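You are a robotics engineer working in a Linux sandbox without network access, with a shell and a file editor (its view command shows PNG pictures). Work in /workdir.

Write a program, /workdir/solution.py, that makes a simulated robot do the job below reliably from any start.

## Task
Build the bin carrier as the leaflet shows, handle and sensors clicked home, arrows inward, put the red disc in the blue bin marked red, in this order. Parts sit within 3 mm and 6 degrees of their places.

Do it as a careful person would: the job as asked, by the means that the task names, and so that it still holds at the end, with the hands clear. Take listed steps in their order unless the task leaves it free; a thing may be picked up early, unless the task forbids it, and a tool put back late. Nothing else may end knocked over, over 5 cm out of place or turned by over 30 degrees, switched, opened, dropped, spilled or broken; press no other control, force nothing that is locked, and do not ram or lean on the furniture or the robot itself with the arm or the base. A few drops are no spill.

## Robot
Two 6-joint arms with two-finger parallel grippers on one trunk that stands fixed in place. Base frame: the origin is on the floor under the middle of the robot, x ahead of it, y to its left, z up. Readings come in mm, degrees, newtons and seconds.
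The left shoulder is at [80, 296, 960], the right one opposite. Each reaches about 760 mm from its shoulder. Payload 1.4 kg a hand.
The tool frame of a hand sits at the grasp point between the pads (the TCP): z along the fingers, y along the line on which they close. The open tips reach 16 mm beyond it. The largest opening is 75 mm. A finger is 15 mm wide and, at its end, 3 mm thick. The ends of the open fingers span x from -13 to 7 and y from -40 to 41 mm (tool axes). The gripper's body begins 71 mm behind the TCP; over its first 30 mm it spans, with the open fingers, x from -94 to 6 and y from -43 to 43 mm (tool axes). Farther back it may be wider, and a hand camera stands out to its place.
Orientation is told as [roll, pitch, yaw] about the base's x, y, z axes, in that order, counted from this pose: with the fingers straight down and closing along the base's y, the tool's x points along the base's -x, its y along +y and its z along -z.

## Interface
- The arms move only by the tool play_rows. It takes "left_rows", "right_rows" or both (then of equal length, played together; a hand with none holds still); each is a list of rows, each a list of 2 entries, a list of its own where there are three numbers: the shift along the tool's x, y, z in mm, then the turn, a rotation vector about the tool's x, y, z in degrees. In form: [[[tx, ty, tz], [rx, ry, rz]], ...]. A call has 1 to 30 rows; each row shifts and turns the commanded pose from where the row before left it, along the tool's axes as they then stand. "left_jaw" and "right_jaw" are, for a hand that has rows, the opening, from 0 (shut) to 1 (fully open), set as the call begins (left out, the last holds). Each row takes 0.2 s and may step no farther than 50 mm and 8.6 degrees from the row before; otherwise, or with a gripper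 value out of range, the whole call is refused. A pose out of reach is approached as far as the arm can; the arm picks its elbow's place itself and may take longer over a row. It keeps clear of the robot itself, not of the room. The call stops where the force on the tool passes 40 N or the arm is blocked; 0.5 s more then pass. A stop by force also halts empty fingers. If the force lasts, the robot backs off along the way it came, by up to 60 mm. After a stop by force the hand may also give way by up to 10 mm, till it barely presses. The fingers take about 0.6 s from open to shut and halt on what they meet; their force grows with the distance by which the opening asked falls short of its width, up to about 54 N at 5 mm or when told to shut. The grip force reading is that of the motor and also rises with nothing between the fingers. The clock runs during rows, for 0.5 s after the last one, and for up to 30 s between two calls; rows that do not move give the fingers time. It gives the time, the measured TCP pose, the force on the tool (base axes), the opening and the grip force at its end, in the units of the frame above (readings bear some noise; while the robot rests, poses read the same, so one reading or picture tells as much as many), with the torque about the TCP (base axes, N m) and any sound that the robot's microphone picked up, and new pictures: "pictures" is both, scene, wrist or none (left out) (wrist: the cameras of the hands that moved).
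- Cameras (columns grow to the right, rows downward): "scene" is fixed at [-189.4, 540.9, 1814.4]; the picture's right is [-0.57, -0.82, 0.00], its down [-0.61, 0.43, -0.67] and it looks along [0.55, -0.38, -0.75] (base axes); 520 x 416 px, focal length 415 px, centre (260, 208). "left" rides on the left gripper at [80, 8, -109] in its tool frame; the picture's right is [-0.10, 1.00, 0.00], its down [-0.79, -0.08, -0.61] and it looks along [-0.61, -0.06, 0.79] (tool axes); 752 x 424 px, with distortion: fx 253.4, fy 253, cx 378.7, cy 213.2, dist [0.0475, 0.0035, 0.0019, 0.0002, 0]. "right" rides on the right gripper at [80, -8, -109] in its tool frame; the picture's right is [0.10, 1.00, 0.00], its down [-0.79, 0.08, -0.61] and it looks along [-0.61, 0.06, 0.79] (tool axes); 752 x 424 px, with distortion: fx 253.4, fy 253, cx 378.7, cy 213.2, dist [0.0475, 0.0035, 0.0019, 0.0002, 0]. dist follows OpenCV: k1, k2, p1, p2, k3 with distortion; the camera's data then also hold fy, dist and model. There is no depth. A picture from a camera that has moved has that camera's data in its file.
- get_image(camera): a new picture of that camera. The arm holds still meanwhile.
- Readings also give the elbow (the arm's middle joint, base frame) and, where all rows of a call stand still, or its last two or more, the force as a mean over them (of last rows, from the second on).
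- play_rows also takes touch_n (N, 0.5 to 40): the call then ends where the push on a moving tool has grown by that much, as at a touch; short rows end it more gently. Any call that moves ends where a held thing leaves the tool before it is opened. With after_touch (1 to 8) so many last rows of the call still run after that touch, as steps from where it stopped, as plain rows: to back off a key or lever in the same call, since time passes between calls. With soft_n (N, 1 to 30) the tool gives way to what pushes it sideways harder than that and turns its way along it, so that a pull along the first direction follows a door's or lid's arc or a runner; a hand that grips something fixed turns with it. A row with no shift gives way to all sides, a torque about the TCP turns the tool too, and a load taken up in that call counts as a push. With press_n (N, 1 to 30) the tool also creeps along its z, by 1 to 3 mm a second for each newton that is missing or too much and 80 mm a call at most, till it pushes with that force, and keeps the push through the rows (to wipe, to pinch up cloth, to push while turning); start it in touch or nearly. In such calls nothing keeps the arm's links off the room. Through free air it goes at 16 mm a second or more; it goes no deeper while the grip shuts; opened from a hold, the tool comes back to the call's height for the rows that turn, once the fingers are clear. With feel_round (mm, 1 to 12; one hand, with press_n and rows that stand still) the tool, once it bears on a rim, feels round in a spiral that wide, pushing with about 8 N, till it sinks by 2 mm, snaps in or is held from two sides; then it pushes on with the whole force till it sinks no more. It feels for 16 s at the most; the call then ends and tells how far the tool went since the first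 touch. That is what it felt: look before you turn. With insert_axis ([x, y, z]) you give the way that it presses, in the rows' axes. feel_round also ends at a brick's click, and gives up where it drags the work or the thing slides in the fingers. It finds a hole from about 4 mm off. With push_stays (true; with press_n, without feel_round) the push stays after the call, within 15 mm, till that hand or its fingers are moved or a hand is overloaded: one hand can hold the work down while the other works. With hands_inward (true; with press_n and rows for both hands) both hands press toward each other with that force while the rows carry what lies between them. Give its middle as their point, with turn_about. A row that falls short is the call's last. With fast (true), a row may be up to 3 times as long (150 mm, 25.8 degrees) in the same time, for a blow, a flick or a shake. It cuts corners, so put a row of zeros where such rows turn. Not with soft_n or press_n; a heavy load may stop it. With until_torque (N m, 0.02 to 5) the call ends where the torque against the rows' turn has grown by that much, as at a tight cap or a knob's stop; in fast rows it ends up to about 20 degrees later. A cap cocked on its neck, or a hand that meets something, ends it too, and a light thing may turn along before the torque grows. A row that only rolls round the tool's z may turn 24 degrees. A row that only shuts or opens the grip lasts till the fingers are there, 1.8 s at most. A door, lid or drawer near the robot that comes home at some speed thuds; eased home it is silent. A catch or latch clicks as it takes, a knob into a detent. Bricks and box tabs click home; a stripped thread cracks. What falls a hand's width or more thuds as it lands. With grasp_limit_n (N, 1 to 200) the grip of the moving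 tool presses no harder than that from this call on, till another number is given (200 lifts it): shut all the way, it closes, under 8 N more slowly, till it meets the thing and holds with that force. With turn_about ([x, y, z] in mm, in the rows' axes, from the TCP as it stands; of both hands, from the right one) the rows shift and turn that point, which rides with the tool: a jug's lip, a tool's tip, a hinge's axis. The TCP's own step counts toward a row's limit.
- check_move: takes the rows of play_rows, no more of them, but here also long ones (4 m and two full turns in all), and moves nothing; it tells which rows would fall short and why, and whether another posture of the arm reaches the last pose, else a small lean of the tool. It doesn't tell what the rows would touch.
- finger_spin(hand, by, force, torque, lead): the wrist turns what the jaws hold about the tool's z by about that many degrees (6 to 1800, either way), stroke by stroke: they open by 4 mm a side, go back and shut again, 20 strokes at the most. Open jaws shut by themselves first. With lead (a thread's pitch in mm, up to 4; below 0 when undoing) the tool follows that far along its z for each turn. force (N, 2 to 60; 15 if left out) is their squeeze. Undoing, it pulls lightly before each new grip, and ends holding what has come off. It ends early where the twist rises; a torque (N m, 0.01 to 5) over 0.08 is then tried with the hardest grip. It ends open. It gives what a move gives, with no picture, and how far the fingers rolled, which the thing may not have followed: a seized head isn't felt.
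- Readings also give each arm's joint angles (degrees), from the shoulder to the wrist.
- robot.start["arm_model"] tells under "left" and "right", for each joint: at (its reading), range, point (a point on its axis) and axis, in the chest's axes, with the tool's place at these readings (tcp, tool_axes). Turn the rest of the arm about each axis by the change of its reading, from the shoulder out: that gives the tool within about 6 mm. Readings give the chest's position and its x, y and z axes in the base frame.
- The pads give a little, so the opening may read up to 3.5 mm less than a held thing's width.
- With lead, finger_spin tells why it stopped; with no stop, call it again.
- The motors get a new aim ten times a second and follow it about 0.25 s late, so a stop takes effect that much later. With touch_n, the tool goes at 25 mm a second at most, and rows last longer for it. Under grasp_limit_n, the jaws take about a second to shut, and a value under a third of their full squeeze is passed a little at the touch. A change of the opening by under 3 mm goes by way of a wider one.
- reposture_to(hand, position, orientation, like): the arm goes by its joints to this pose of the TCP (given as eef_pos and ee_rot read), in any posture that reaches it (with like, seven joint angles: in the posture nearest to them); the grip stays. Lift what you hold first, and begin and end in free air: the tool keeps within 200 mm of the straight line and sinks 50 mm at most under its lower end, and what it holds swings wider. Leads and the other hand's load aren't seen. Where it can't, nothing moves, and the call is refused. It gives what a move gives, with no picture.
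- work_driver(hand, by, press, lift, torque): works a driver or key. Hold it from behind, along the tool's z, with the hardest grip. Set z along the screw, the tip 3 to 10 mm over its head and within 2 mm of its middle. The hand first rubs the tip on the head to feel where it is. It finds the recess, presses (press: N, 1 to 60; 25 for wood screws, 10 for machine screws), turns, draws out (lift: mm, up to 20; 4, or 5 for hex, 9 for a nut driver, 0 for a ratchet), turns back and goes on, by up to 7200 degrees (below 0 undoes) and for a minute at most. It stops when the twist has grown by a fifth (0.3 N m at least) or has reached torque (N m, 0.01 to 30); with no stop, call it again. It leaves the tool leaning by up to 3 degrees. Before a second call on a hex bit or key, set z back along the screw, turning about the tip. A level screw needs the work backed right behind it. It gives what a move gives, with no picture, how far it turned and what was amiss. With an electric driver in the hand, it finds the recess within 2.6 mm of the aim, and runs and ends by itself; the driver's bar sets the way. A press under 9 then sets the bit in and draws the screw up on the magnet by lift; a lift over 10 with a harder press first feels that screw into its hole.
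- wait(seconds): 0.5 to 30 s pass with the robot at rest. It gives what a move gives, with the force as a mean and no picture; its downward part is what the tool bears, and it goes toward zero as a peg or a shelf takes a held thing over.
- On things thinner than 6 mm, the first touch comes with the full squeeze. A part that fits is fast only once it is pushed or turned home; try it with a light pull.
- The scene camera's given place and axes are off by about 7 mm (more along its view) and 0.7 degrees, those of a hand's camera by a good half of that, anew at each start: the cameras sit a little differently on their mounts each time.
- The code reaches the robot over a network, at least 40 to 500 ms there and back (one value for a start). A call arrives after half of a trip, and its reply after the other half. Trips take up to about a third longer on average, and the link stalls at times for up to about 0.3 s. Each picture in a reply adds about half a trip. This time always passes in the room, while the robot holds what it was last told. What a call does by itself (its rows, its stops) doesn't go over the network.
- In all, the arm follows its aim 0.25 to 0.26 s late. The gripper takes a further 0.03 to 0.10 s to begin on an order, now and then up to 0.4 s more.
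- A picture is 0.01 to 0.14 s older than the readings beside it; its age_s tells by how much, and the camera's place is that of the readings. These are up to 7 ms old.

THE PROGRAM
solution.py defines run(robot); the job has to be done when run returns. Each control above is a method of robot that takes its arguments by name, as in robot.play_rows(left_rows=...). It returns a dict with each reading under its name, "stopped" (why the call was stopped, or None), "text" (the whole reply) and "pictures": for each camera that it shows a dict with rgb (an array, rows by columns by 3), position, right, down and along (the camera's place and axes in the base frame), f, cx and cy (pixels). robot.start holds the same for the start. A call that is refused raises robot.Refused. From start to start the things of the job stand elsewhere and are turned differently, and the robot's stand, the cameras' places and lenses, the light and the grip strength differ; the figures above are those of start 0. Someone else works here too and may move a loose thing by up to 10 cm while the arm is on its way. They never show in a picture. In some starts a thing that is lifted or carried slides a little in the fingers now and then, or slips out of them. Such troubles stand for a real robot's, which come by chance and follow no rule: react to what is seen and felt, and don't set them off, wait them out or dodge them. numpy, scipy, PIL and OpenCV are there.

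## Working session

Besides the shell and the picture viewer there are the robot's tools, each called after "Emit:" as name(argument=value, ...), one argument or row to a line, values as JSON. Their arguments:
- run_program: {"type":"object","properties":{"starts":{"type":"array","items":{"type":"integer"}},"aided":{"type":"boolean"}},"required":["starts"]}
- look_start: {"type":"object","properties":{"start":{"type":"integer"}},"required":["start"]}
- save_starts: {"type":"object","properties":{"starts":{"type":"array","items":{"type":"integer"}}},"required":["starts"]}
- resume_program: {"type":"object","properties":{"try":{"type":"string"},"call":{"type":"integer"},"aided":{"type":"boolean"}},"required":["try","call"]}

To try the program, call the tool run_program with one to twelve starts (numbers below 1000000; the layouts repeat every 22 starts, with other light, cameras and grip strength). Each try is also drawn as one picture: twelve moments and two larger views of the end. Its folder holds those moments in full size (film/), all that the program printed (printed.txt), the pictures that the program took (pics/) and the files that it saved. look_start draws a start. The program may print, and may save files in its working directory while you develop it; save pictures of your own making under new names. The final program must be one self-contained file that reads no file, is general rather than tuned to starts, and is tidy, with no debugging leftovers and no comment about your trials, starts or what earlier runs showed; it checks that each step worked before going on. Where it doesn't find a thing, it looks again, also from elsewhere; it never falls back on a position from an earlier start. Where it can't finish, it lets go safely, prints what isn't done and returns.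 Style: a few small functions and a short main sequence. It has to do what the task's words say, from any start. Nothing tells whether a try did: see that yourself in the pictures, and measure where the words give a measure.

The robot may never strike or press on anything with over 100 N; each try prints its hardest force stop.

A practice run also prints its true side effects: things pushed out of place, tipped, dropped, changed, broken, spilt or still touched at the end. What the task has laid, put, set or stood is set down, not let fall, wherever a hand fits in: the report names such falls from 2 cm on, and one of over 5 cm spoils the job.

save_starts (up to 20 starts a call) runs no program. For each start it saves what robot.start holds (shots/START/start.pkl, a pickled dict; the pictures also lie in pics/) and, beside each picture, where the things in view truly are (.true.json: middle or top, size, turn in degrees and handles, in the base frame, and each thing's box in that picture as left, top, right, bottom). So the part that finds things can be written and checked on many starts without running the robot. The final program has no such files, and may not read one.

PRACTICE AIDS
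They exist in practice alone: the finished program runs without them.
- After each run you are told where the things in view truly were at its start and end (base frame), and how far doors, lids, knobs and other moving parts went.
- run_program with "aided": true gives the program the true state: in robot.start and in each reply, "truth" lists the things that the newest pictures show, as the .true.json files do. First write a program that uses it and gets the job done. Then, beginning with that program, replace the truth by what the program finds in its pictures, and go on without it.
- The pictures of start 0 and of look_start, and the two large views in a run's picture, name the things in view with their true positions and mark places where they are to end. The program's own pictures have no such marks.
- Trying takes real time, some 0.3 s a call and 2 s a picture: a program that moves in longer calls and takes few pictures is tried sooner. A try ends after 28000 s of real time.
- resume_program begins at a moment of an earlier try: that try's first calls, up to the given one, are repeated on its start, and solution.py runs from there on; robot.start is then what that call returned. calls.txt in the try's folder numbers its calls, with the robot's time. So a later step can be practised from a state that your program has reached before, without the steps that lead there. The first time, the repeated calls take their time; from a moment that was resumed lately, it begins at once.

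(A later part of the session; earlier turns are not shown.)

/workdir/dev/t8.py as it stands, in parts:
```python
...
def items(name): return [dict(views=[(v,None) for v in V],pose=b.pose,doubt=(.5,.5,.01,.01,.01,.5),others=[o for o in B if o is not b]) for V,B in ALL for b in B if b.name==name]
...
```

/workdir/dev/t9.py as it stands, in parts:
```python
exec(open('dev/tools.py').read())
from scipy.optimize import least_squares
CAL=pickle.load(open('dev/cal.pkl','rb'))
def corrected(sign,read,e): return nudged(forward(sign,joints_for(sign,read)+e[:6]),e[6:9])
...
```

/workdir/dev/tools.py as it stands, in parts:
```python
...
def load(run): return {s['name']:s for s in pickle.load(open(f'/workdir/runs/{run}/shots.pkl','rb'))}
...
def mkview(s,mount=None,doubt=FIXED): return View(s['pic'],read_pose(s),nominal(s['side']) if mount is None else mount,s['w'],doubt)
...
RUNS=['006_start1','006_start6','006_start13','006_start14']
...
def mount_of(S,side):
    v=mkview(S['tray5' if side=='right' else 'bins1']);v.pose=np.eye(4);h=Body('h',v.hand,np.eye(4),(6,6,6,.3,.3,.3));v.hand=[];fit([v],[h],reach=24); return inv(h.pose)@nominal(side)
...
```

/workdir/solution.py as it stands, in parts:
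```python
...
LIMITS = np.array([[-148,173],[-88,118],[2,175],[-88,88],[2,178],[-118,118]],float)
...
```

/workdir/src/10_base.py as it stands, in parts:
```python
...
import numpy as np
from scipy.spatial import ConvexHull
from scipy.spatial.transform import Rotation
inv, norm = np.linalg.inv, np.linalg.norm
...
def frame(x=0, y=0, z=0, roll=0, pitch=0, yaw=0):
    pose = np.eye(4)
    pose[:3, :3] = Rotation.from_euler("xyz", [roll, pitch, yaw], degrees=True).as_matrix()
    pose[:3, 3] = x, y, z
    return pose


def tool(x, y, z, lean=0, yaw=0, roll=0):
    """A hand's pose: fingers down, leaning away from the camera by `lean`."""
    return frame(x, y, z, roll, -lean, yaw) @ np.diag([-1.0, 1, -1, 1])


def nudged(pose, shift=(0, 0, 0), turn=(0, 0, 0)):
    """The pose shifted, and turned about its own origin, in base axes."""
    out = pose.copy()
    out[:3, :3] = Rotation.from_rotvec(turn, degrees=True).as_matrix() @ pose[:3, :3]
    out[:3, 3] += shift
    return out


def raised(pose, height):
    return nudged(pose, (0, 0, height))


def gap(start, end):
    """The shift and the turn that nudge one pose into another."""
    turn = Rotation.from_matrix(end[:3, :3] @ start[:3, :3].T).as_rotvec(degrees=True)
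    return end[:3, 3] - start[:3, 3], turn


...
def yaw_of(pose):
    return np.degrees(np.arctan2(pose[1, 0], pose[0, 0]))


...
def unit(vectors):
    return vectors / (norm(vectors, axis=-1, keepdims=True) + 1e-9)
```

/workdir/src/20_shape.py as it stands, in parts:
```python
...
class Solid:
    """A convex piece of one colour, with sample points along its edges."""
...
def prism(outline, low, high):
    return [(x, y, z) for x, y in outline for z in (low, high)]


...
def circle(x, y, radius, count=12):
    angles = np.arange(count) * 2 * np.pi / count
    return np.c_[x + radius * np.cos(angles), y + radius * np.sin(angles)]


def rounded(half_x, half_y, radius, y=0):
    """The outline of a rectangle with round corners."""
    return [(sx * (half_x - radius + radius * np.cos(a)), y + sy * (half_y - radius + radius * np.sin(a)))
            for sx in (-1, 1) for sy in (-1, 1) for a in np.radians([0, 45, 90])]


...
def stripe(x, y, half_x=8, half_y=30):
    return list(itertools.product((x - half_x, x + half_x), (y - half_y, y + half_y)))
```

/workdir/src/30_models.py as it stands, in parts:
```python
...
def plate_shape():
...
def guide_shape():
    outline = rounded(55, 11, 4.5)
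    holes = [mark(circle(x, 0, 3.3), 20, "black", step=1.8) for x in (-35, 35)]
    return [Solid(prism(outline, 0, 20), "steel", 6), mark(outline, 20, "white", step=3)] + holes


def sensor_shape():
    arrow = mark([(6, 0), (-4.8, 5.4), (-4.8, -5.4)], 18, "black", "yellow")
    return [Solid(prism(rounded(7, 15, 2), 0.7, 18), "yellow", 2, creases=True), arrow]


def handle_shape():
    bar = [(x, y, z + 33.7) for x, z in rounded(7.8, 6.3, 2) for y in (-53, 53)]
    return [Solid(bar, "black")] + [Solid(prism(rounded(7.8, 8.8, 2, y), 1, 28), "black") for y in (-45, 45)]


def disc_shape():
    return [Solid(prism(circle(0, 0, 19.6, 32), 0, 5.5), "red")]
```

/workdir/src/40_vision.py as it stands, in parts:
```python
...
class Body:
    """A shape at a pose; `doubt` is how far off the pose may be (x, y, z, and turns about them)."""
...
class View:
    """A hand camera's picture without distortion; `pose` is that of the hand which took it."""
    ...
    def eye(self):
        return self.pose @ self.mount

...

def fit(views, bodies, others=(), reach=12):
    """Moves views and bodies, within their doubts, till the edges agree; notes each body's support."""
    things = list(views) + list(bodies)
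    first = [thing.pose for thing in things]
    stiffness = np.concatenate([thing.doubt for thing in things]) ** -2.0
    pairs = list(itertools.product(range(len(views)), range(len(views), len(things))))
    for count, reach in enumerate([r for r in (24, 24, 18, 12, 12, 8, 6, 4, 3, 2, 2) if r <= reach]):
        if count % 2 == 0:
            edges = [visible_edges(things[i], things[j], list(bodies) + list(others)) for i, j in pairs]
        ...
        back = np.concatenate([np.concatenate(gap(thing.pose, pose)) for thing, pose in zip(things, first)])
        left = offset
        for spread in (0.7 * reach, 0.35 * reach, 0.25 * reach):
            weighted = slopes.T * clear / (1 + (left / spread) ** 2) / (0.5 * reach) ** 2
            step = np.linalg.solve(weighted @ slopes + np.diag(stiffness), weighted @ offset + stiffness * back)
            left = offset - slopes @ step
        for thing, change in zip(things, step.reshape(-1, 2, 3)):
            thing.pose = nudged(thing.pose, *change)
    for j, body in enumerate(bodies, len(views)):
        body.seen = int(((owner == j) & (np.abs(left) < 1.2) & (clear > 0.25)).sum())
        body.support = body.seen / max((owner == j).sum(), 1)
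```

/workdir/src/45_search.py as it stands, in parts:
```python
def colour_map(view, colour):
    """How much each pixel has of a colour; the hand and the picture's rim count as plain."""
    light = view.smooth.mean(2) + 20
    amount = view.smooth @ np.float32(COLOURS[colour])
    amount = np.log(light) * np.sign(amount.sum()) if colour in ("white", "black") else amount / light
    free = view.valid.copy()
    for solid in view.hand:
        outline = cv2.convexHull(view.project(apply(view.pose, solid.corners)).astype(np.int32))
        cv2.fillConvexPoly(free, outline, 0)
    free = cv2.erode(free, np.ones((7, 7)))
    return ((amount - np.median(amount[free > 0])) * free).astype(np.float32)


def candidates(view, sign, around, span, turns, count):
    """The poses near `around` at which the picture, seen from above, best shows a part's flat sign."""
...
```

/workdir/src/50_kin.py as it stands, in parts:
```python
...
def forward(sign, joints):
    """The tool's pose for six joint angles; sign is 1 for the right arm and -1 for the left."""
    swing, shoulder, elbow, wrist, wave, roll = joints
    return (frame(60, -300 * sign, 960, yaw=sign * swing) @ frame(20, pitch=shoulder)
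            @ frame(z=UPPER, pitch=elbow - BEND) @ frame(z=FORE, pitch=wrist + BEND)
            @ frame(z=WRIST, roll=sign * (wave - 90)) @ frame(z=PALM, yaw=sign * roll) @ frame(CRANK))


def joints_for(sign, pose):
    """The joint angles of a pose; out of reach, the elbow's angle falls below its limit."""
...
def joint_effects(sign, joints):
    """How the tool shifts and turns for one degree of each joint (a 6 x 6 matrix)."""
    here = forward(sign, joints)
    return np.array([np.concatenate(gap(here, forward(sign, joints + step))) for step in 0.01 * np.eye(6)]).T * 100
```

View /workdir/pics/a.png

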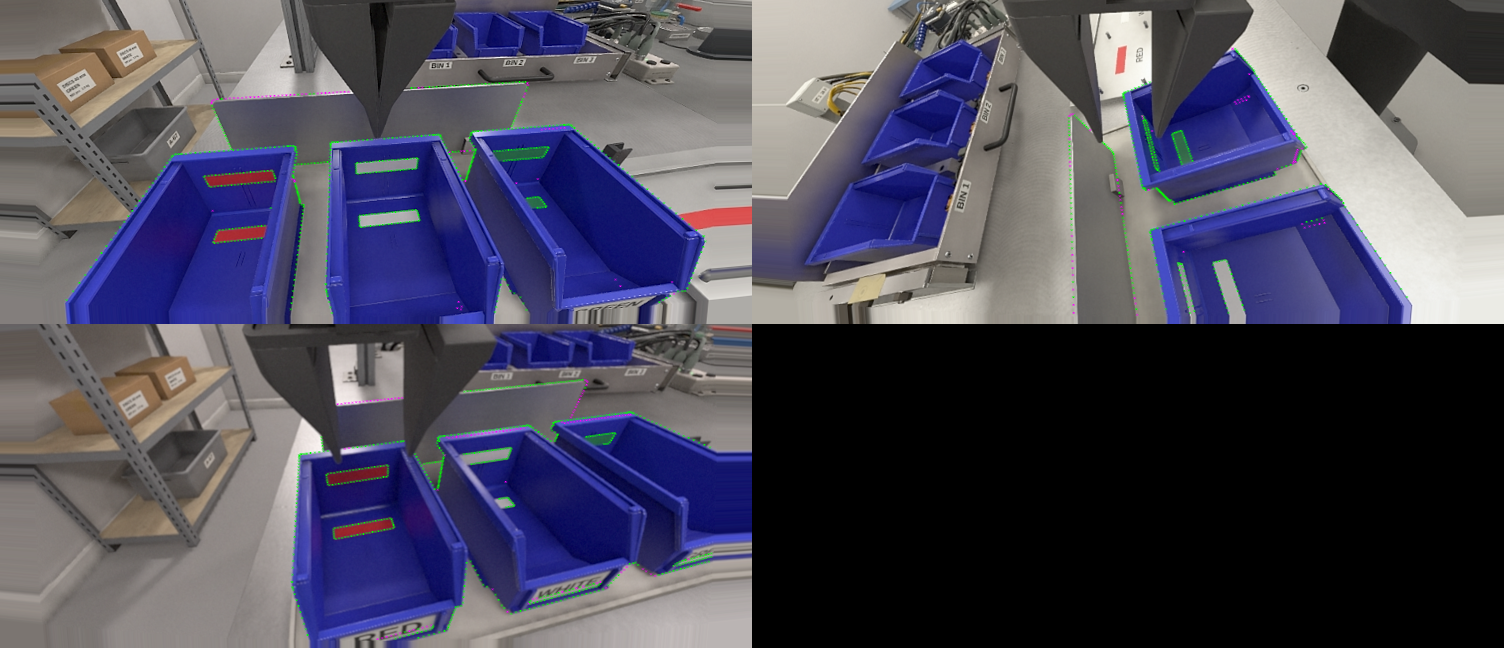

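```bash
cd /workdir && cat >> src/30_models.py <<'EOF'
def bin_shape(colour):
    profile = [(62, 2), (62, 68), (-52, 68), (-63, 41), (-63, 2)]
    pieces = [box((57, 62), (-45, 45), (2, 78)), box((57, 66.5), (-52.3, 52.3), (75, 78)),
              box((-44, 57.5), (-49.2, 49.2), (0, 1.3)), box((-66.6, -60), (-43.7, 43.7), (2.7, 41.4)),
              box((-60, -28), (-43, 43), (1, 2.5)) + box([-60], (-43, 43), [20])]
    for side in (-1, 1):
        pieces += [[(x, side * y, z) for x, z in profile for y in (42.5, 44.8)],
                   box((-52, 66.5), (side * 44, side * 52.3), (68, 78)),
                   box((-52, -49), (side * 43, side * 52.3), [78]) + box((-67, -63), (side * 43, side * 48), [41])]
    labels = [(prism(stripe(31.4, 0, 6.3), 1.4, 1.45), colour), (box((56, 56.05), (-30, 30), (43.6, 59)), colour),
              (box((-66.8, -66.75), (-31, 31), (12.6, 28.4)), "white")]
    return [Solid(piece, "blue", 4) for piece in pieces] + [Solid(*label, 3, False, on="blue") for label in labels]


def shield_shape():
    return [Solid([(x, y, z + 50) for y, z in rounded(170, 50, 3) for x in (-1.5, 1.5)], "steel", 4)]


EOF
cat > dev/e6.py <<'EOF'
import pickle
def run(robot):
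    A={s:Arm(robot,s) for s in ('left','right')}
    L=[]
    for s,a in A.items():
        a.move(raised(a.pose,60))
        a.move(tool(400,-200*a.sign,950,15))
        q0=joints_for(a.sign,a.aim)
        seq=list(np.arange(0,1.51,.15))+list(np.arange(1.35,-1.51,-.15))+list(np.arange(-1.35,.1,.15))+[0,0,3,0,-3,0,1.5,0,-1.5,0]
        for d in seq:
            r=a.move(forward(a.sign,q0+d*np.array([1,1,-1,1,1,1])))
            L.append((s,d,joints_for(a.sign,a.read)-q0,np.delete(r[s+'_joint angles'],2)-q0,a.force))
        a.move(tool(330,-330*a.sign,1000,15))
    pickle.dump(L,open('L.pkl','wb'))
    print(r['text'], list(r))
EOF
cat > src/60_arm.py <<'EOF'
# ---------------------------------------------------------------- arms

class Arm:
    """One arm. `read` and `aim` are the motors' poses; `pose` is where the hand truly is."""

    def __init__(self, robot, side):
        self.robot, self.side, self.sign = robot, side, 1 if side == "right" else -1
        self.errors = np.zeros(9)
        self.note(robot.start)
        self.aim = self.read
        self.mount = self.find_mount(robot.start["pictures"][side])

    def note(self, reply):
        self.read = frame(*reply[self.side + "_eef_pos"], *reply[self.side + "_ee_rot"]) @ tool(0, 0, 0)
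        self.width, self.force = reply[self.side + "_gripper_width"], np.array(reply[self.side + "_ft_force"])

    def find_mount(self, picture):
        """Where the camera truly sits on the hand, from how it sees the fingers."""
        told = np.eye(4)
        told[:3] = np.transpose([picture[key] for key in ("right", "down", "along", "position")])
        told[:3, :3] = Rotation.from_matrix(told[:3, :3]).as_matrix()
        view = View(picture, np.eye(4), inv(self.read) @ told, self.width)
        hand, view.hand = Body("hand", view.hand, np.eye(4), (6, 6, 6, .3, .3, .3)), []
        fit([view], [hand], reach=24)
        return inv(hand.pose) @ view.mount

    def corrected(self, read, errors):
        return nudged(forward(self.sign, joints_for(self.sign, read) + errors[:6]), errors[6:9])

    @property
    def pose(self):
        return self.corrected(self.read, self.errors)

    def joints(self, pose):
        """The motors' angles that truly bring the hand to a pose."""
        return joints_for(self.sign, nudged(pose, -self.errors[6:])) - self.errors[:6]

    def margin(self, pose):
        """By how many degrees the joints stay within their limits at a pose."""
        return (self.joints(pose)[:, None] * (1, -1) - LIMITS * (1, -1)).min()

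    def rows_to(self, aim, step=40):
        shift, turn = gap(self.aim, aim)
        count = int(max(norm(shift) / step, norm(turn) * 5 / step)) + 1
        rows = []
        for _ in range(count):
            rows.append([(self.aim[:3, :3].T @ part / count).tolist() for part in (shift, turn)])
            self.aim = nudged(self.aim, shift / count, turn / count)
        return rows

    def play(self, rows, jaw=None, **options):
        if jaw is not None:
            options[self.side + "_jaw"] = jaw / 75
        reply = self.robot.play_rows(**{self.side + "_rows": rows}, **options)
        self.note(reply)
        return reply

    def move(self, pose, jaw=None, step=40, **options):
        return self.play(self.rows_to(forward(self.sign, self.joints(pose)), step), jaw, **options)

    def look(self, doubt=FIXED):
        picture = self.robot.get_image(camera=self.side)["pictures"][self.side]
        return View(picture, self.pose, self.mount, self.width, doubt)


EOF
cat > dev/mk.sh <<'EOF'
#!/bin/bash
# usage: mk.sh [dev files...]  -> solution.py = src/* + dev files
cd /workdir; cat src/*.py "$@" > solution.py; python3 -m py_compile solution.py
EOF
chmod +x dev/mk.sh; dev/mk.sh dev/e6.py
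```

```text
(no output)
```

Emit:
run_program(
  starts=[0,1],
)

```text
start 0: the program ran to its end; ended at 104 s after 108 calls; force stops 0; side effects: none; picture: runs/007_start0/film.png
truly, at the start (base frame, mm): carrier plate middle [512.0, -5.0, 876.0], turned -90.0 degrees; bin guide middle [407.0, -293.0, 866.0], turned -88.0 degrees; bin guide middle [409.0, -345.0, 866.0], turned -88.0 degrees; bin guide middle [411.0, -397.0, 866.0], turned -88.0 degrees; bin guide middle [413.0, -449.0, 866.0], turned -88.0 degrees; splash shield middle [552.0, 432.0, 906.0], turned -90.0 degrees; carrier bin middle [434.0, 569.0, 895.0], turned -90.0 degrees; carrier bin middle [435.0, 432.0, 895.0], turned -90.0 degrees; carrier bin middle [435.0, 295.0, 895.0], turned -90.0 degrees; bin sensor middle [369.0, -508.0, 865.0], turned -88.0 degrees; bin sensor middle [415.0, -506.0, 865.0], turned -88.0 degrees; bin sensor middle [461.0, -505.0, 865.0], turned -88.0 degrees; pull handle middle [419.0, -626.0, 876.0], turned 2.0 degrees; red disc middle [417.0, -570.0, 890.0], turned 92.0 degrees; blue bin marked red top [442.0, 569.0, 859.0], turned -90.0 degrees; guide parts tray middle [413.0, -458.0, 869.0], turned -88.0 degrees
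truly, at the end (base frame, mm): carrier plate middle [512.0, -5.0, 876.0], turned -90.0 degrees; bin guide middle [407.0, -293.0, 866.0], turned -88.0 degrees; bin guide middle [409.0, -345.0, 866.0], turned -88.0 degrees; bin guide middle [411.0, -397.0, 866.0], turned -88.0 degrees; bin guide middle [413.0, -449.0, 866.0], turned -88.0 degrees; splash shield middle [552.0, 432.0, 906.0], turned -90.0 degrees; carrier bin middle [434.0, 569.0, 895.0], turned -90.0 degrees; carrier bin middle [435.0, 432.0, 895.0], turned -90.0 degrees; carrier bin middle [436.0, 286.0, 895.0], turned -83.0 degrees; bin sensor middle [369.0, -508.0, 865.0], turned -88.0 degrees; bin sensor middle [415.0, -506.0, 865.0], turned -88.0 degrees; bin sensor middle [461.0, -505.0, 865.0], turned -88.0 degrees; pull handle middle [419.0, -626.0, 876.0], turned 2.0 degrees; red disc middle [417.0, -570.0, 890.0], turned 92.0 degrees; blue bin marked red top [442.0, 569.0, 859.0], turned -90.0 degrees; guide parts tray middle [413.0, -458.0, 869.0], turned -88.0 degrees
time_s: 101.9
left_eef_pos: [330.1, 332.7, 999.2]
left_ee_rot: [0.2, -15.1, 0.0]
left_ft_force: [1.1, 0.0, -1.2]
left_ft_torque: [0.0, -0.01, 0.04]
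left_gripper_width: 75.0
left_grip_force: 0.0
left_joint angles: [-6.7, -4.3, 0.0, 103.6, 65.7, 88.5, -6.6]
left_elbow: [59.9, 300.1, 1223.0]
right_eef_pos: [399.1, -200.9, 950.3]
right_ee_rot: [0.0, -15.1, 0.3]
right_ft_force: [-4.0, -1.4, -2.3]
right_ft_torque: [0.08, -0.04, 0.05]
right_gripper_width: 75.0
right_grip_force: 0.2
right_joint angles: [16.3, 13.7, 0.0, 95.3, 56.5, 94.1, 15.5]
right_elbow: [139.0, -277.0, 1217.1]
right joints allow a turn about the tool's z of: [100.0, -140.0]
chest position: [0.0, -0.0, 960.1]
chest axes: [[1.0, 0.0, 0.0], [0.0, 1.0, 0.0], [0.0, 0.0, 1.0]] ['stopped', 'text', 'time_s', 'left_eef_pos', 'left_ee_rot', 'left_ft_force', 'left_ft_torque', 'left_gripper_width', 'left_grip_force', 'left_joint angles', 'left_elbow', 'right_eef_pos', 'right_ee_rot', 'right_ft_force', 'right_ft_torque', 'right_gripper_width', 'right_grip_force', 'right_joint angles', 'right_elbow', "right joints allow a turn about the tool's z of", 'chest position', 'chest axes', 'pictures']

start 1: the program ran to its end; ended at 112 s after 108 calls; force stops 0; side effects: none; picture: runs/007_start1/film.png
truly, at the start (base frame, mm): carrier plate middle [531.0, -15.0, 876.0], turned -86.0 degrees; bin guide middle [411.0, -286.0, 866.0], turned -95.0 degrees; bin guide middle [407.0, -338.0, 866.0], turned -95.0 degrees; bin guide middle [403.0, -390.0, 866.0], turned -95.0 degrees; bin guide middle [399.0, -442.0, 866.0], turned -95.0 degrees; splash shield middle [569.0, 417.0, 906.0], turned -92.0 degrees; carrier bin middle [456.0, 558.0, 895.0], turned -92.0 degrees; carrier bin middle [451.0, 421.0, 895.0], turned -92.0 degrees; carrier bin middle [447.0, 284.0, 895.0], turned -92.0 degrees; bin sensor middle [348.0, -495.0, 865.0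], turned -95.0 degrees; bin sensor middle [394.0, -499.0, 865.0], turned -95.0 degrees; bin sensor middle [440.0, -502.0, 865.0], turned -95.0 degrees; pull handle middle [385.0, -618.0, 876.0], turned -5.0 degrees; red disc middle [389.0, -563.0, 890.0], turned 85.0 degrees; blue bin marked red top [464.0, 558.0, 859.0], turned -92.0 degrees; guide parts tray middle [398.0, -451.0, 869.0], turned -95.0 degrees
truly, at the end (base frame, mm): carrier plate middle [531.0, -15.0, 876.0], turned -86.0 degrees; bin guide middle [411.0, -286.0, 866.0], turned -95.0 degrees; bin guide middle [407.0, -338.0, 866.0], turned -95.0 degrees; bin guide middle [403.0, -390.0, 866.0], turned -95.0 degrees; bin guide middle [399.0, -442.0, 866.0], turned -95.0 degrees; splash shield middle [569.0, 417.0, 906.0], turned -92.0 degrees; carrier bin middle [456.0, 558.0, 895.0], turned -92.0 degrees; carrier bin middle [451.0, 421.0, 895.0], turned -92.0 degrees; carrier bin middle [445.0, 281.0, 895.0], turned -89.0 degrees; bin sensor middle [348.0, -495.0, 865.0], turned -95.0 degrees; bin sensor middle [394.0, -499.0, 865.0], turned -95.0 degrees; bin sensor middle [440.0, -502.0, 865.0], turned -95.0 degrees; pull handle middle [385.0, -618.0, 876.0], turned -5.0 degrees; red disc middle [389.0, -563.0, 890.0], turned 85.0 degrees; blue bin marked red top [464.0, 558.0, 859.0], turned -92.0 degrees; guide parts tray middle [398.0, -451.0, 869.0], turned -95.0 degrees
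time_s: 110.3
left_eef_pos: [331.1, 328.1, 1001.4]
left_ee_rot: [0.4, -15.1, 0.0]
left_ft_force: [1.3, -0.1, -0.8]
left_ft_torque: [0.05, -0.01, -0.01]
left_gripper_width: 75.0
left_grip_force: 0.1
left_joint angles: [-5.7, -4.1, 0.0, 103.0, 66.1, 88.9, -5.5]
left_elbow: [61.0, 300.2, 1222.9]
right_eef_pos: [399.9, -200.1, 950.0]
right_ee_rot: [0.0, -15.1, -0.1]
right_ft_force: [-2.6, -0.6, -1.0]
right_ft_torque: [0.05, -0.06, 0.06]
right_gripper_width: 75.0
right_grip_force: 0.1
right_joint angles: [16.4, 13.9, 0.0, 95.0, 56.6, 94.2, 16.0]
right_elbow: [140.1, -276.2, 1216.2]
right joints allow a turn about the tool's z of: [100.0, -140.0]
chest position: [-0.1, 0.1, 960.1]
chest axes: [[1.0, 0.0, 0.0], [0.0, 1.0, 0.0], [0.0, 0.0, 1.0]] ['stopped', 'text', 'time_s', 'left_eef_pos', 'left_ee_rot', 'left_ft_force', 'left_ft_torque', 'left_gripper_width', 'left_grip_force', 'left_joint angles', 'left_elbow', 'right_eef_pos', 'right_ee_rot', 'right_ft_force', 'right_ft_torque', 'right_gripper_width', 'right_grip_force', 'right_joint angles', 'right_elbow', "right joints allow a turn about the tool's z of", 'chest position', 'chest axes', 'pictures']
```

```bash
cd /workdir && python3 -c "import matplotlib; print(matplotlib.__version__)"; python3 - <<'EOF'
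import pickle,numpy as np,cv2
np.set_printoptions(precision=2, suppress=True, linewidth=200)
im=np.full((4*180,6*180,3),255,np.uint8)
for r,(run,side) in enumerate([(a,b) for a in (0,1) for b in ('left','right')]):
    L=[l for l in pickle.load(open(f'runs/007_start{run}/L.pkl','rb')) if l[0]==side]
    d=np.array([l[1] for l in L]); q=np.array([l[2] for l in L])*[1,1,-1,1,1,1]
    print((q[-9:]-d[-9:,None]).T)
    for j in range(6):
        o=np.array([j*180+90,r*180+90])
        cv2.line(im,tuple(o+(-75,75)),tuple(o+(75,-75)),(200,200,200))
        p=(o+np.c_[d,-q[:,j]][:-9]*50).astype(np.int32)
        cv2.polylines(im,[p],False,(0,0,255))
        for x in p: cv2.circle(im,tuple(x),1,(0,0,0),-1)
cv2.imwrite('pics/a.png',im)
EOF
```

```text
[[-0.11 -0.28  0.33  0.22 -0.15 -0.02  0.13  0.11 -0.13]
 [-0.41 -0.45  0.58  0.46 -0.33 -0.34  0.39  0.21 -0.6 ]
 [-0.45 -0.6   0.43  0.33 -0.48 -0.41  0.18  0.1  -0.71]
 [-0.36 -0.27  0.46  0.1  -0.33 -0.31  0.24  0.13 -0.44]
 [-0.04 -0.02  0.3   0.06 -0.27 -0.15  0.11  0.27 -0.07]
 [-0.13 -0.42  0.27  0.24 -0.06 -0.06  0.16  0.27 -0.24]]
[[-0.19 -0.19  0.17  0.13 -0.1  -0.18  0.11  0.13 -0.09]
 [-0.4  -0.05  0.19  0.17 -0.33 -0.18  0.43  0.27 -0.35]
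 [-0.54 -0.07 -0.03 -0.11 -0.56 -0.56 -0.02 -0.11 -0.38]
 [-0.34  0.06 -0.04 -0.1  -0.43 -0.47 -0.04 -0.01 -0.15]
 [-0.36 -0.41  0.23  0.31 -0.31 -0.29 -0.04  0.37 -0.07]
 [-0.39 -0.42  0.28  0.35 -0.21 -0.41 -0.06  0.39 -0.38]]
[[-0.17 -0.39  0.22  0.17 -0.16 -0.08  0.11  0.16 -0.22]
 [-0.28 -0.17  0.31  0.13 -0.63 -0.3   0.14 -0.05 -0.3 ]
 [-0.06  0.37  0.47  0.34 -0.2   0.1   0.3   0.14 -0.09]
 [-0.05  0.49  0.32  0.34  0.11  0.19  0.3   0.28  0.09]
 [-0.25 -0.19  0.2   0.48 -0.4  -0.39  0.12  0.5  -0.05]
 [-0.09 -0.14  0.13  0.19 -0.27 -0.12  0.21  0.21 -0.31]]
[[-0.36 -0.01  0.11  0.23 -0.   -0.14  0.18  0.13  0.  ]
 [-0.49 -0.46  0.71  0.1  -0.42 -0.15  0.19  0.32 -0.11]
 [-0.57 -0.7   0.49 -0.02 -0.46 -0.19 -0.34  0.03 -0.15]
 [-0.43 -0.41  0.23 -0.01 -0.31 -0.19 -0.37 -0.24 -0.12]
 [-0.49 -0.23  0.11  0.46 -0.24 -0.19  0.21  0.3   0.05]
 [-0.28 -0.06  0.14  0.43 -0.02 -0.08  0.18  0.18  0.09]]Traceback (most recent call last):
  File "<string>", line 1, in <module>
    import matplotlib; print(matplotlib.__version__)
    ^^^^^^^^^^^^^^^^^
ModuleNotFoundError: No module named 'matplotlib'
```

View /workdir/pics/a.png

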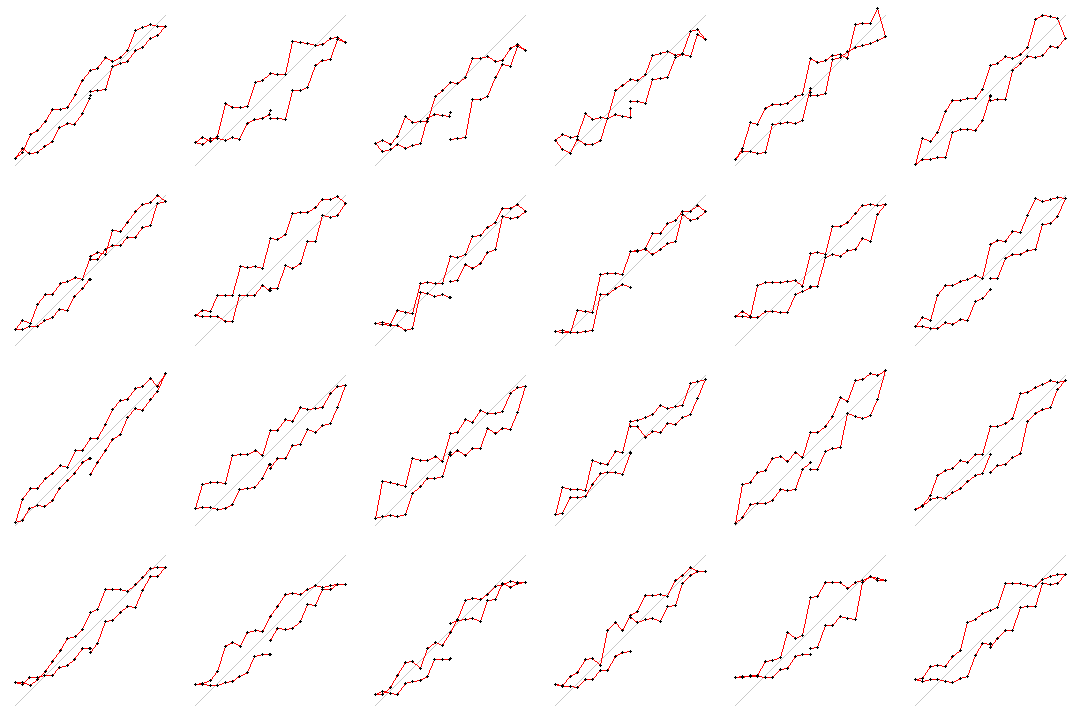

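```bash
cd /workdir && python3 - <<'EOF'
s=open('src/10_base.py').read()
s=s.replace("from scipy.spatial import ConvexHull","from scipy.optimize import least_squares\nfrom scipy.spatial import ConvexHull")
open('src/10_base.py','w').write(s)
s=open('src/45_search.py').read()
s=s.replace("np.log(light) * np.sign(amount.sum())","np.log(light) * sum(COLOURS[colour])")
open('src/45_search.py','w').write(s)
s=open('src/60_arm.py').read()
s=s.replace("self.errors = np.zeros(9)","self.errors, self.local = np.zeros(9), np.zeros((2, 3))")
s=s.replace("return self.corrected(self.read, self.errors)","return nudged(self.corrected(self.read, self.errors), *self.local)")
s=s.replace("nudged(pose, -self.errors[6:])","nudged(pose, -self.errors[6:] - self.local[0], -self.local[1])")
s=s.replace('''    def move(self, pose, jaw=None, step=40, **options):
        return self.play(self.rows_to(forward(self.sign, self.joints(pose)), step), jaw, **options)

    def look(self, doubt=FIXED):
        picture = self.robot.get_image(camera=self.side)["pictures"][self.side]
        return View(picture, self.pose, self.mount, self.width, doubt)
''','''    def aim_for(self, pose, push=(0, 0, 0)):
        """The aim that brings the hand to a pose while it pushes with a force."""
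        joints = self.joints(pose)
        torques = np.degrees(joint_effects(self.sign, joints)[:3].T @ push)
        return forward(self.sign, joints + torques / SPRINGS)

    def move(self, pose, jaw=None, step=40, push=(0, 0, 0), **options):
        return self.play(self.rows_to(self.aim_for(pose, push), step), jaw, **options)

    def settle(self, pose, within=1.5, tries=4):
        """Moves to a pose, and makes up for the joints' friction."""
        aim = pose
        for _ in range(tries):
            self.move(aim, step=20)
            shift, turn = gap(self.pose, pose)
            if norm(shift) < within:
                break
            aim = nudged(aim, 0.7 * shift, 0.7 * turn)

    def jaw(self, width, **options):
        return self.play([STILL] * 3, width, **options)

    def view(self):
        picture = self.robot.get_image(camera=self.side)["pictures"][self.side]
        return View(picture, self.corrected(self.read, self.errors), self.mount, self.width, (3, 3, 3, 1, 1, 1))
''').replace("class Arm:","STILL = [[0, 0, 0], [0, 0, 0]]\n\n\nclass Arm:")
open('src/60_arm.py','w').write(s)
EOF
cat > dev/e7.py <<'EOF'
np.set_printoptions(precision=1, suppress=True, linewidth=200)
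PSIGN=('green',0,[(np.array(stripe(18.6,-124)),1),(np.array(stripe(18.6,124)),-1)])
def calibrate(arms,plate):
    seen=[]
    for arm in arms:
        for x,y,z,lean,yaw in [(420,170,965,10,0),(400,40,960,12,0),(400,110,950,8,-35)]:
            arm.move(tool(x,-arm.sign*y,z,lean,-arm.sign*yaw),0)
            view=arm.view(); view.doubt=FIXED; best=0,None
            for c in candidates(view,PSIGN,frame(495,-10,DECK),80,range(-14,15,2),3):
                b=Body('p',plate.solids,c,(10,10,10,4,4,4)); fit([view],[b],reach=24); fit([view],[b])
                if b.seen>best[0]: best=b.seen,b
            b=best[1]; print(arm.side,b.seen,round(b.support,2),b.pose[:3,3])
            if b.support>.5: seen.append((arm,arm.read,inv(b.pose)@view.pose)); plate.pose=b.pose
        arm.move(tool(300,-arm.sign*260,1010,10))
    def res(x):
        P=frame(x[0],x[1],DECK,yaw=x[2]); E=dict(zip(arms,x[3:].reshape(2,9)))
        return np.concatenate([np.concatenate(gap(a.corrected(r,E[a]),P@rel))/(1,1,1,.2,.2,.2) for a,r,rel in seen]+[e/(.5,.5,.5,3,3,3,5,5,5) for e in E.values()])
    x=least_squares(res,np.r_[plate.pose[:2,3],yaw_of(plate.pose),np.zeros(18)]).x
    plate.pose=frame(x[0],x[1],DECK,yaw=x[2]); print('plate',x[:3],x[3:].reshape(2,9))
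    for a,e in zip(arms,x[3:].reshape(2,9)): a.errors=e
def see(arm,plate,doubt=(2,2,.01,.01,.01,.5)):
    v=arm.view(); p=v.pose; plate.doubt=doubt; fit([v],[plate],reach=24); fit([v],[plate]); arm.local=np.array(gap(p,v.pose))
    print(' see',arm.side,plate.seen,round(plate.support,2),plate.pose[:2,3],round(yaw_of(plate.pose),1),arm.local.ravel())
def begin(robot):
    arms=[Arm(robot,s) for s in ('right','left')]
    for a in arms: a.move(tool(*a.pose[:2,3],1000,10))
    plate=Body('plate',plate_shape())
    calibrate(arms,plate)
    return arms,plate
def run(robot):
    arms,plate=begin(robot)
    G={a:tool(GUIDE_X-35-3,-186*a.sign,19,15) for a in arms}
    for a in arms:
        a.move(tool(380,-150*a.sign,960,15),24)
        a.move(raised(plate.pose@G[a],25),24); see(a,plate); a.settle(plate.pose@G[a]); see(a,plate); a.settle(plate.pose@G[a]); a.jaw(0); print('w',a.width); see(a,plate)
    for f in range(1,13):
        rows={a.side+'_rows':a.rows_to(a.aim_for(plate.pose@G[a],(-f,0,0)),20) for a in arms}
        n=max(map(len,rows.values())); r=robot.play_rows(**{k:v+[STILL]*(n-len(v)) for k,v in rows.items()})
        for a in arms: a.note(r); print(f,a.side,*gap(plate.pose@G[a],a.pose),a.force,a.width,r['stopped'],'short' in r['text'])
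        if gap(plate.pose@G[a],a.pose)[0][0]<-30: break
    for a in arms: a.view()
EOF
dev/mk.sh dev/e7.py
```

```text
(no output)
```

Emit:
run_program(
  starts=[1],
)

```text
start 1: the program ran to its end; ended at 58 s after 51 calls; force stops 0; side effects: bc plate is still touched; picture: runs/008_start1/film.png
truly, at the start (base frame, mm): carrier plate middle [531.0, -15.0, 876.0], turned -86.0 degrees; bin guide middle [411.0, -286.0, 866.0], turned -95.0 degrees; bin guide middle [407.0, -338.0, 866.0], turned -95.0 degrees; bin guide middle [403.0, -390.0, 866.0], turned -95.0 degrees; bin guide middle [399.0, -442.0, 866.0], turned -95.0 degrees; splash shield middle [569.0, 417.0, 906.0], turned -92.0 degrees; carrier bin middle [456.0, 558.0, 895.0], turned -92.0 degrees; carrier bin middle [451.0, 421.0, 895.0], turned -92.0 degrees; carrier bin middle [447.0, 284.0, 895.0], turned -92.0 degrees; bin sensor middle [348.0, -495.0, 865.0], turned -95.0 degrees; bin sensor middle [394.0, -499.0, 865.0], turned -95.0 degrees; bin sensor middle [440.0, -502.0, 865.0], turned -95.0 degrees; pull handle middle [385.0, -618.0, 876.0], turned -5.0 degrees; red disc middle [389.0, -563.0, 890.0], turned 85.0 degrees; blue bin marked red top [464.0, 558.0, 859.0], turned -92.0 degrees; guide parts tray middle [398.0, -451.0, 869.0], turned -95.0 degrees
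truly, at the end (base frame, mm): carrier plate middle [515.0, -15.0, 876.0], turned -86.0 degrees; bin guide middle [411.0, -286.0, 866.0], turned -95.0 degrees; bin guide middle [407.0, -338.0, 866.0], turned -95.0 degrees; bin guide middle [403.0, -390.0, 866.0], turned -95.0 degrees; bin guide middle [399.0, -442.0, 866.0], turned -95.0 degrees; splash shield middle [569.0, 417.0, 906.0], turned -92.0 degrees; carrier bin middle [456.0, 558.0, 895.0], turned -92.0 degrees; carrier bin middle [451.0, 421.0, 895.0], turned -92.0 degrees; carrier bin middle [447.0, 284.0, 895.0], turned -92.0 degrees; bin sensor middle [394.0, -499.0, 865.0], turned -95.0 degrees; bin sensor middle [440.0, -502.0, 865.0], turned -95.0 degrees; pull handle middle [385.0, -618.0, 876.0], turned -5.0 degrees; blue bin marked red top [464.0, 558.0, 859.0], turned -92.0 degrees; bin kit tray middle [482.0, 420.0, 866.0], turned -92.0 degrees; guide parts tray middle [398.0, -451.0, 869.0], turned -95.0 degrees; carrier leaflet middle [612.0, -486.0, 983.0], turned -91.0 degrees
right 586 0.85 [533.9  -9.7 870.9]
right 670 0.89 [530.4  -6.5 868.2]
right 439 0.89 [531.4  -8.3 869.7]
left 682 0.92 [529.9 -19.  865. ]
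left 652 0.84 [530.7 -22.2 867.5]
left 476 0.9 [529.4 -22.  867.4]
plate [523.  -18.5   3.2] [[ 0.   0.2  0.1  2.1  1.2 -0.3  0.1  0.4 -1.2]
 [ 0.   0.2  0.1  1.3 -0.3  0.6 -0.1 -0.4 -1.6]]
 see right 413 0.88 [523.2 -18.6] 3.3 [-0.4  0.3  1.3  0.1 -0.3 -0.1]
 see right 331 0.85 [523.4 -18.8] 3.3 [-0.4  0.4  0.1  0.1 -0.3  0. ]
w 5.5
 see right 330 0.88 [523.4 -18.7] 3.3 [ 0.  -0.1 -0.5  0.2 -0.2 -0. ]
 see left 473 0.9 [523.5 -18.1] 3.3 [-0.4 -1.3  0.7  0.1 -0.1 -0. ]
 see left 358 0.89 [523.6 -17.6] 3.2 [-0.1 -1.1  0.2  0.  -0.1 -0.1]
w 5.5
 see left 346 0.89 [523.6 -17.2] 3.3 [-0.2 -0.9 -0.1 -0.1 -0.1 -0.2]
1 right [-0.3  0.6 -0.8] [0.2 0.2 0.2] [-1.9 -0.6 -1. ] 5.5 None False
1 left [-0.8 -1.9 -1.9] [-0.1  0.1 -0.4] [-2.3  1.1 -0.1] 5.5 None False
2 right [-0.8 -0.2 -1.1] [0.3 0.1 0.1] [-4.3 -0.6  0.8] 5.7 None False
2 left [-1.3 -2.3 -1.6] [-0.3  0.1 -0.5] [ 4.  -1.9  0.4] 5.5 None False
3 right [-1.9  0.3 -0.6] [0.1 0.3 0.3] [-1.  -0.6 -0.3] 5.5 None False
3 left [-2.5 -2.1 -1.7] [-0.1  0.6 -0.4] [ 1.7 -0.6  0.1] 5.5 None False
4 right [-2.5 -0.7 -1.4] [0.2 0.6 0. ] [-4.2 -1.2 -0.1] 5.7 None False
4 left [-3.  -2.5 -1.7] [-0.1  0.7 -0.4] [ 4.7 -0.2  0.5] 5.5 None False
5 right [-2.9  0.5 -1.3] [0.1 0.6 0.2] [-1.8 -1.3 -0.2] 5.5 None False
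5 left [-3.6 -2.9 -1.5] [-0.2  0.7 -0.5] [11.7 -0.8 -0.8] 5.5 None False
6 right [-3.1  0.8 -0.5] [0.2 0.5 0.3] [10.4  1.2 -0.1] 5.5 None False
6 left [-3.9 -3.  -1.5] [-0.2  0.9 -0.5] [10.1 -2.4 -0.5] 5.5 None False
7 right [-3.4  0.7 -1.4] [0.2 1.  0.3] [-1.5 -2.2 -0.2] 5.7 None False
7 left [-4.2 -2.9 -1.8] [-0.2  1.  -0.5] [ 7.1 -1.4 -0.1] 5.5 None False
8 right [-4.6  1.1 -1.5] [0.1 1.1 0.3] [-0.5 -1.   0.3] 5.7 None False
8 left [-5.1 -2.9 -1.5] [-0.3  1.  -0.5] [11.6 -1.8  3.7] 5.7 None False
9 right [-7.9  1.1 -1.1] [0.1 2.  0.3] [4.  0.1 0.7] 5.7 None False
9 left [-9.  -2.7 -2.1] [-0.3  2.  -0.6] [ 7.3 -1.6 -0.4] 5.7 None False
10 right [-10.6   1.4  -0.8] [0.2 2.6 0.4] [13.8  0.1  1.9] 5.7 None False
10 left [-11.8  -3.2  -2.1] [-0.2  2.6 -0.7] [3.4 1.5 0.6] 5.7 None False
11 right [-14.7   0.9  -1.3] [0.3 3.4 0.6] [6.6 0.1 1.6] 5.7 None False
11 left [-16.2  -2.9  -2.1] [-0.3  3.6 -0.8] [ 6.  -0.1  1.8] 5.7 None False
12 right [-19.1   1.2  -1.1] [0.1 4.4 0.5] [6.8 0.2 2.2] 5.7 None False
12 left [-20.5  -2.9  -1.3] [-0.4  4.5 -0.9] [ 9.4 -1.6  1.7] 5.7 None False
```

```bash
cd /workdir && python3 - <<'EOF'
s=open('src/40_vision.py').read()
s=s.replace('''    for j, body in enumerate(bodies, len(views)):
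        body.seen = int(((owner == j) & (np.abs(left) < 1.2) & (clear > 0.25)).sum())
        body.support = body.seen / max((owner == j).sum(), 1)
''','''    for j, body in enumerate(bodies, len(views)):
        found = ((np.abs(left) < 1.2) & (clear > 0.25))[owner == j]
        body.seen, body.support = found.sum(), weakest_share(slopes[owner == j, 6 * j:6 * j + 2], found)
''').replace('''def fit(views''','''def weakest_share(directions, found):
    """The share of the edges that were found, taken in the direction in which it is least."""
    directions = unit(directions)
    share = inv(directions.T @ directions + 0.5 * np.eye(2)) @ (directions.T * found) @ directions
    return np.linalg.eigvals(share).real.min()


def fit(views''')
open('src/40_vision.py','w').write(s)
EOF
cat > dev/t12.py <<'EOF'
__name__='x'
exec(open('dev/tools.py').read())
CAL=pickle.load(open('dev/cal.pkl','rb'))
def corrected(sign,read,e): return nudged(forward(sign,joints_for(sign,read)+e[:6]),e[6:9])
def calib(run,side):
    sign=1 if side=='right' else -1
    D=[(r,t) for ru,si,r,t,T in CAL if ru==run and si==side]
    def res(e): return np.r_[np.concatenate([np.concatenate(gap(corrected(sign,r,e),t))/(1,1,1,.2,.2,.2) for r,t in D]),e/(1,1,1,3,3,3,5,5,5)]
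    return least_squares(res,np.zeros(9),loss='soft_l1').x
R=lambda *a: np.array(stripe(*a))
K={'guide':(guide_shape(),('white',20,[(R(0,0,55,11),1),(circle(35,0,3.5),-2),(circle(-35,0,3.5),-2)]),range(-90,90,6),856),
'sensor':(sensor_shape(),('yellow',12,[(R(0,0,10,16),1)]),range(-180,180,20),856),
'handle':(handle_shape(),('black',34,[(R(0,0,10,54),1)]),range(0,180,6),856),
'disc':(disc_shape(),('red',4,[(circle(0,0,20),1)]),[0],888)}
KB={c:(bin_shape(c),(c,51,[(R(56,0,8,30),1)]),range(-30,31,10),856) for c in BAYS}
for run in RUNS:
    S=load(run)
    for side,names,kinds,y in (('right',['tray1','tray5'],K,-450),('left',['bins1','bins2'],KB,430)):
      M=mount_of(S,side); e=calib(run,side)
      for n in names:
        v=mkview(S[n],M); v.pose=corrected(1 if side=='right' else -1,v.pose,e); out=[];t=time.time()
        for k,(sol,sign,turns,z) in kinds.items():
            o=[]
            for c in candidates(v,sign,frame(410,y,z),220,turns,8 if k=='guide' else 4):
                b=Body(k,sol,c,(8,8,2,.5,.5,6)); fit([v],[b],reach=18); fit([v],[b],reach=8)
                d=min([norm(b.pose[:2,3]-t_['centre'][:2]) for t_ in S[n]['truth'] if (k if k in K else 'carrier bin') in t_['name']]+[99])
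                o.append(f"{b.support:.2f}/{b.seen}"+('*' if d<6 else ''))
            out.append(k+' '+' '.join(o))
        print(run[4:],n,' | '.join(out),round(time.time()-t,1))
EOF
python3 dev/t12.py
```

```text
start1 tray1 guide 0.85/154* 0.94/152* 0.85/153* 0.93/163* 0.37/99 0.16/80 0.43/100 0.09/64 | sensor 0.74/84 0.64/81* 0.74/86 0.14/24 | handle 0.49/82 0.42/61 0.97/93 0.05/39 | disc 0.96/67 0.15/16 0.7
start1 tray5 guide 0.89/143* 0.98/145* 0.98/128* 0.95/112* 0.40/88 0.50/106 0.10/89 0.54/95 | sensor 0.75/88 0.95/100 0.15/22 0.27/36 | handle 0.34/37 0.33/37 0.12/25 0.30/41 | disc 0.92/33 0.13/18 0.18/12 0.7
start1 bins1 red 0.83/262 0.79/303 0.83/262 0.17/52 | white 0.79/303 0.79/303 0.10/45 0.34/91 | green 0.76/257* 0.17/77 0.76/257* 0.19/51 0.6
start1 bins2 red 0.97/189* 0.99/207* 0.97/189* 0.23/57 | white 0.99/207* 0.13/78 0.99/207* 0.24/67 | green 0.98/193* 0.98/193* 0.98/193* 0.87/173* 0.8
start6 tray1 guide 0.87/153* 0.85/152* 0.91/163* 0.80/90 0.25/79 0.37/86 0.36/92 0.68/84 | sensor 0.76/84* 0.86/97* 0.77/84* 0.18/28 | handle 0.96/116* 0.37/46 0.18/38 0.30/59 | disc 0.98/68* 0.12/15 1.0
start6 tray5 guide 0.96/124* 0.94/113* 0.98/109* 0.95/106* 0.14/92 0.10/84 0.31/92 0.24/82 | sensor 0.95/101 0.77/87* 0.11/13 0.24/27 | handle 0.21/39 0.20/44 0.25/46 0.49/51 | disc 0.83/38* 0.14/18 0.17/12 0.7
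start6 bins1 red 0.85/267* 0.80/309* 0.22/132 0.34/77 | white 0.80/309* 0.80/309* 0.80/307* 0.26/83 | green 0.76/229* 0.76/230* 0.03/37 0.84/264* 0.6
start6 bins2 red 0.94/198* 0.99/215* 0.94/198* 0.94/198* | white 0.99/215* 0.29/81 0.99/215* 0.09/53 | green 0.71/185* 0.71/184* 0.72/186* 0.94/193* 0.5
start13 tray1 guide 0.90/160* 0.87/155* 0.87/154* 0.90/165* 0.42/103 0.36/97 0.23/86 0.09/88 | sensor 0.69/80* 0.66/81* 0.67/82* 0.17/26 | handle 0.23/70 0.38/76 0.34/56 0.91/118* | disc 0.98/68* 0.18/17 0.8
start13 tray5 guide 0.94/155* 0.96/146* 0.98/138* 0.95/123* 0.37/89 0.21/98 0.15/92 0.49/102 | sensor 0.78/90* 0.74/87* 0.21/20 0.10/19 | handle 0.31/51 0.13/36 0.28/37 0.27/46 | disc 0.98/51* 0.09/15 0.13/14 1.0
start13 bins1 red 0.81/286* 0.81/286* 0.79/307* 0.19/58 | white 0.79/307* 0.18/103 0.79/307* 0.18/103 | green 0.76/240* 0.76/240* 0.64/244* 0.14/63 0.6
start13 bins2 red 0.93/186* 0.99/212* 0.93/186* 0.24/43 | white 0.99/212* 0.10/44 0.11/64 0.17/64 | green 0.72/222* 0.72/223* 0.72/223* 0.09/18 0.5
start14 tray1 guide 0.85/143* 0.85/160* 0.91/156* 0.28/77 0.38/87 0.85/89 0.35/86 0.15/89 | sensor 0.79/85* 0.65/79* 0.93/74* 0.18/34 | handle 0.96/93* 0.24/40 0.19/48 0.27/46 | disc 0.98/68* 0.17/17 0.7
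start14 tray5 guide 0.92/99* 0.95/99* 0.98/102* 0.13/72 0.10/64 0.96/92* 0.51/80* 0.11/71 | sensor 0.99/104* 0.21/18 0.25/35 0.19/35 | handle 0.18/47 0.02/22 0.26/38 0.31/49 | disc 0.09/12 0.95/27* 0.08/14 0.04/10 0.7
start14 bins1 red 0.81/257* 0.80/306* 0.81/257* 0.08/29 | white 0.80/306* 0.80/306* 0.11/50 0.10/38 | green 0.78/259* 0.78/258* 0.26/91 0.15/52 0.5
start14 bins2 red 0.96/172* 0.99/194* 0.10/20 0.96/172* | white 0.99/194* 0.99/194* 0.23/53 0.08/60 | green 0.71/161* 0.71/161* 0.71/161* 0.87/158* 0.5
```

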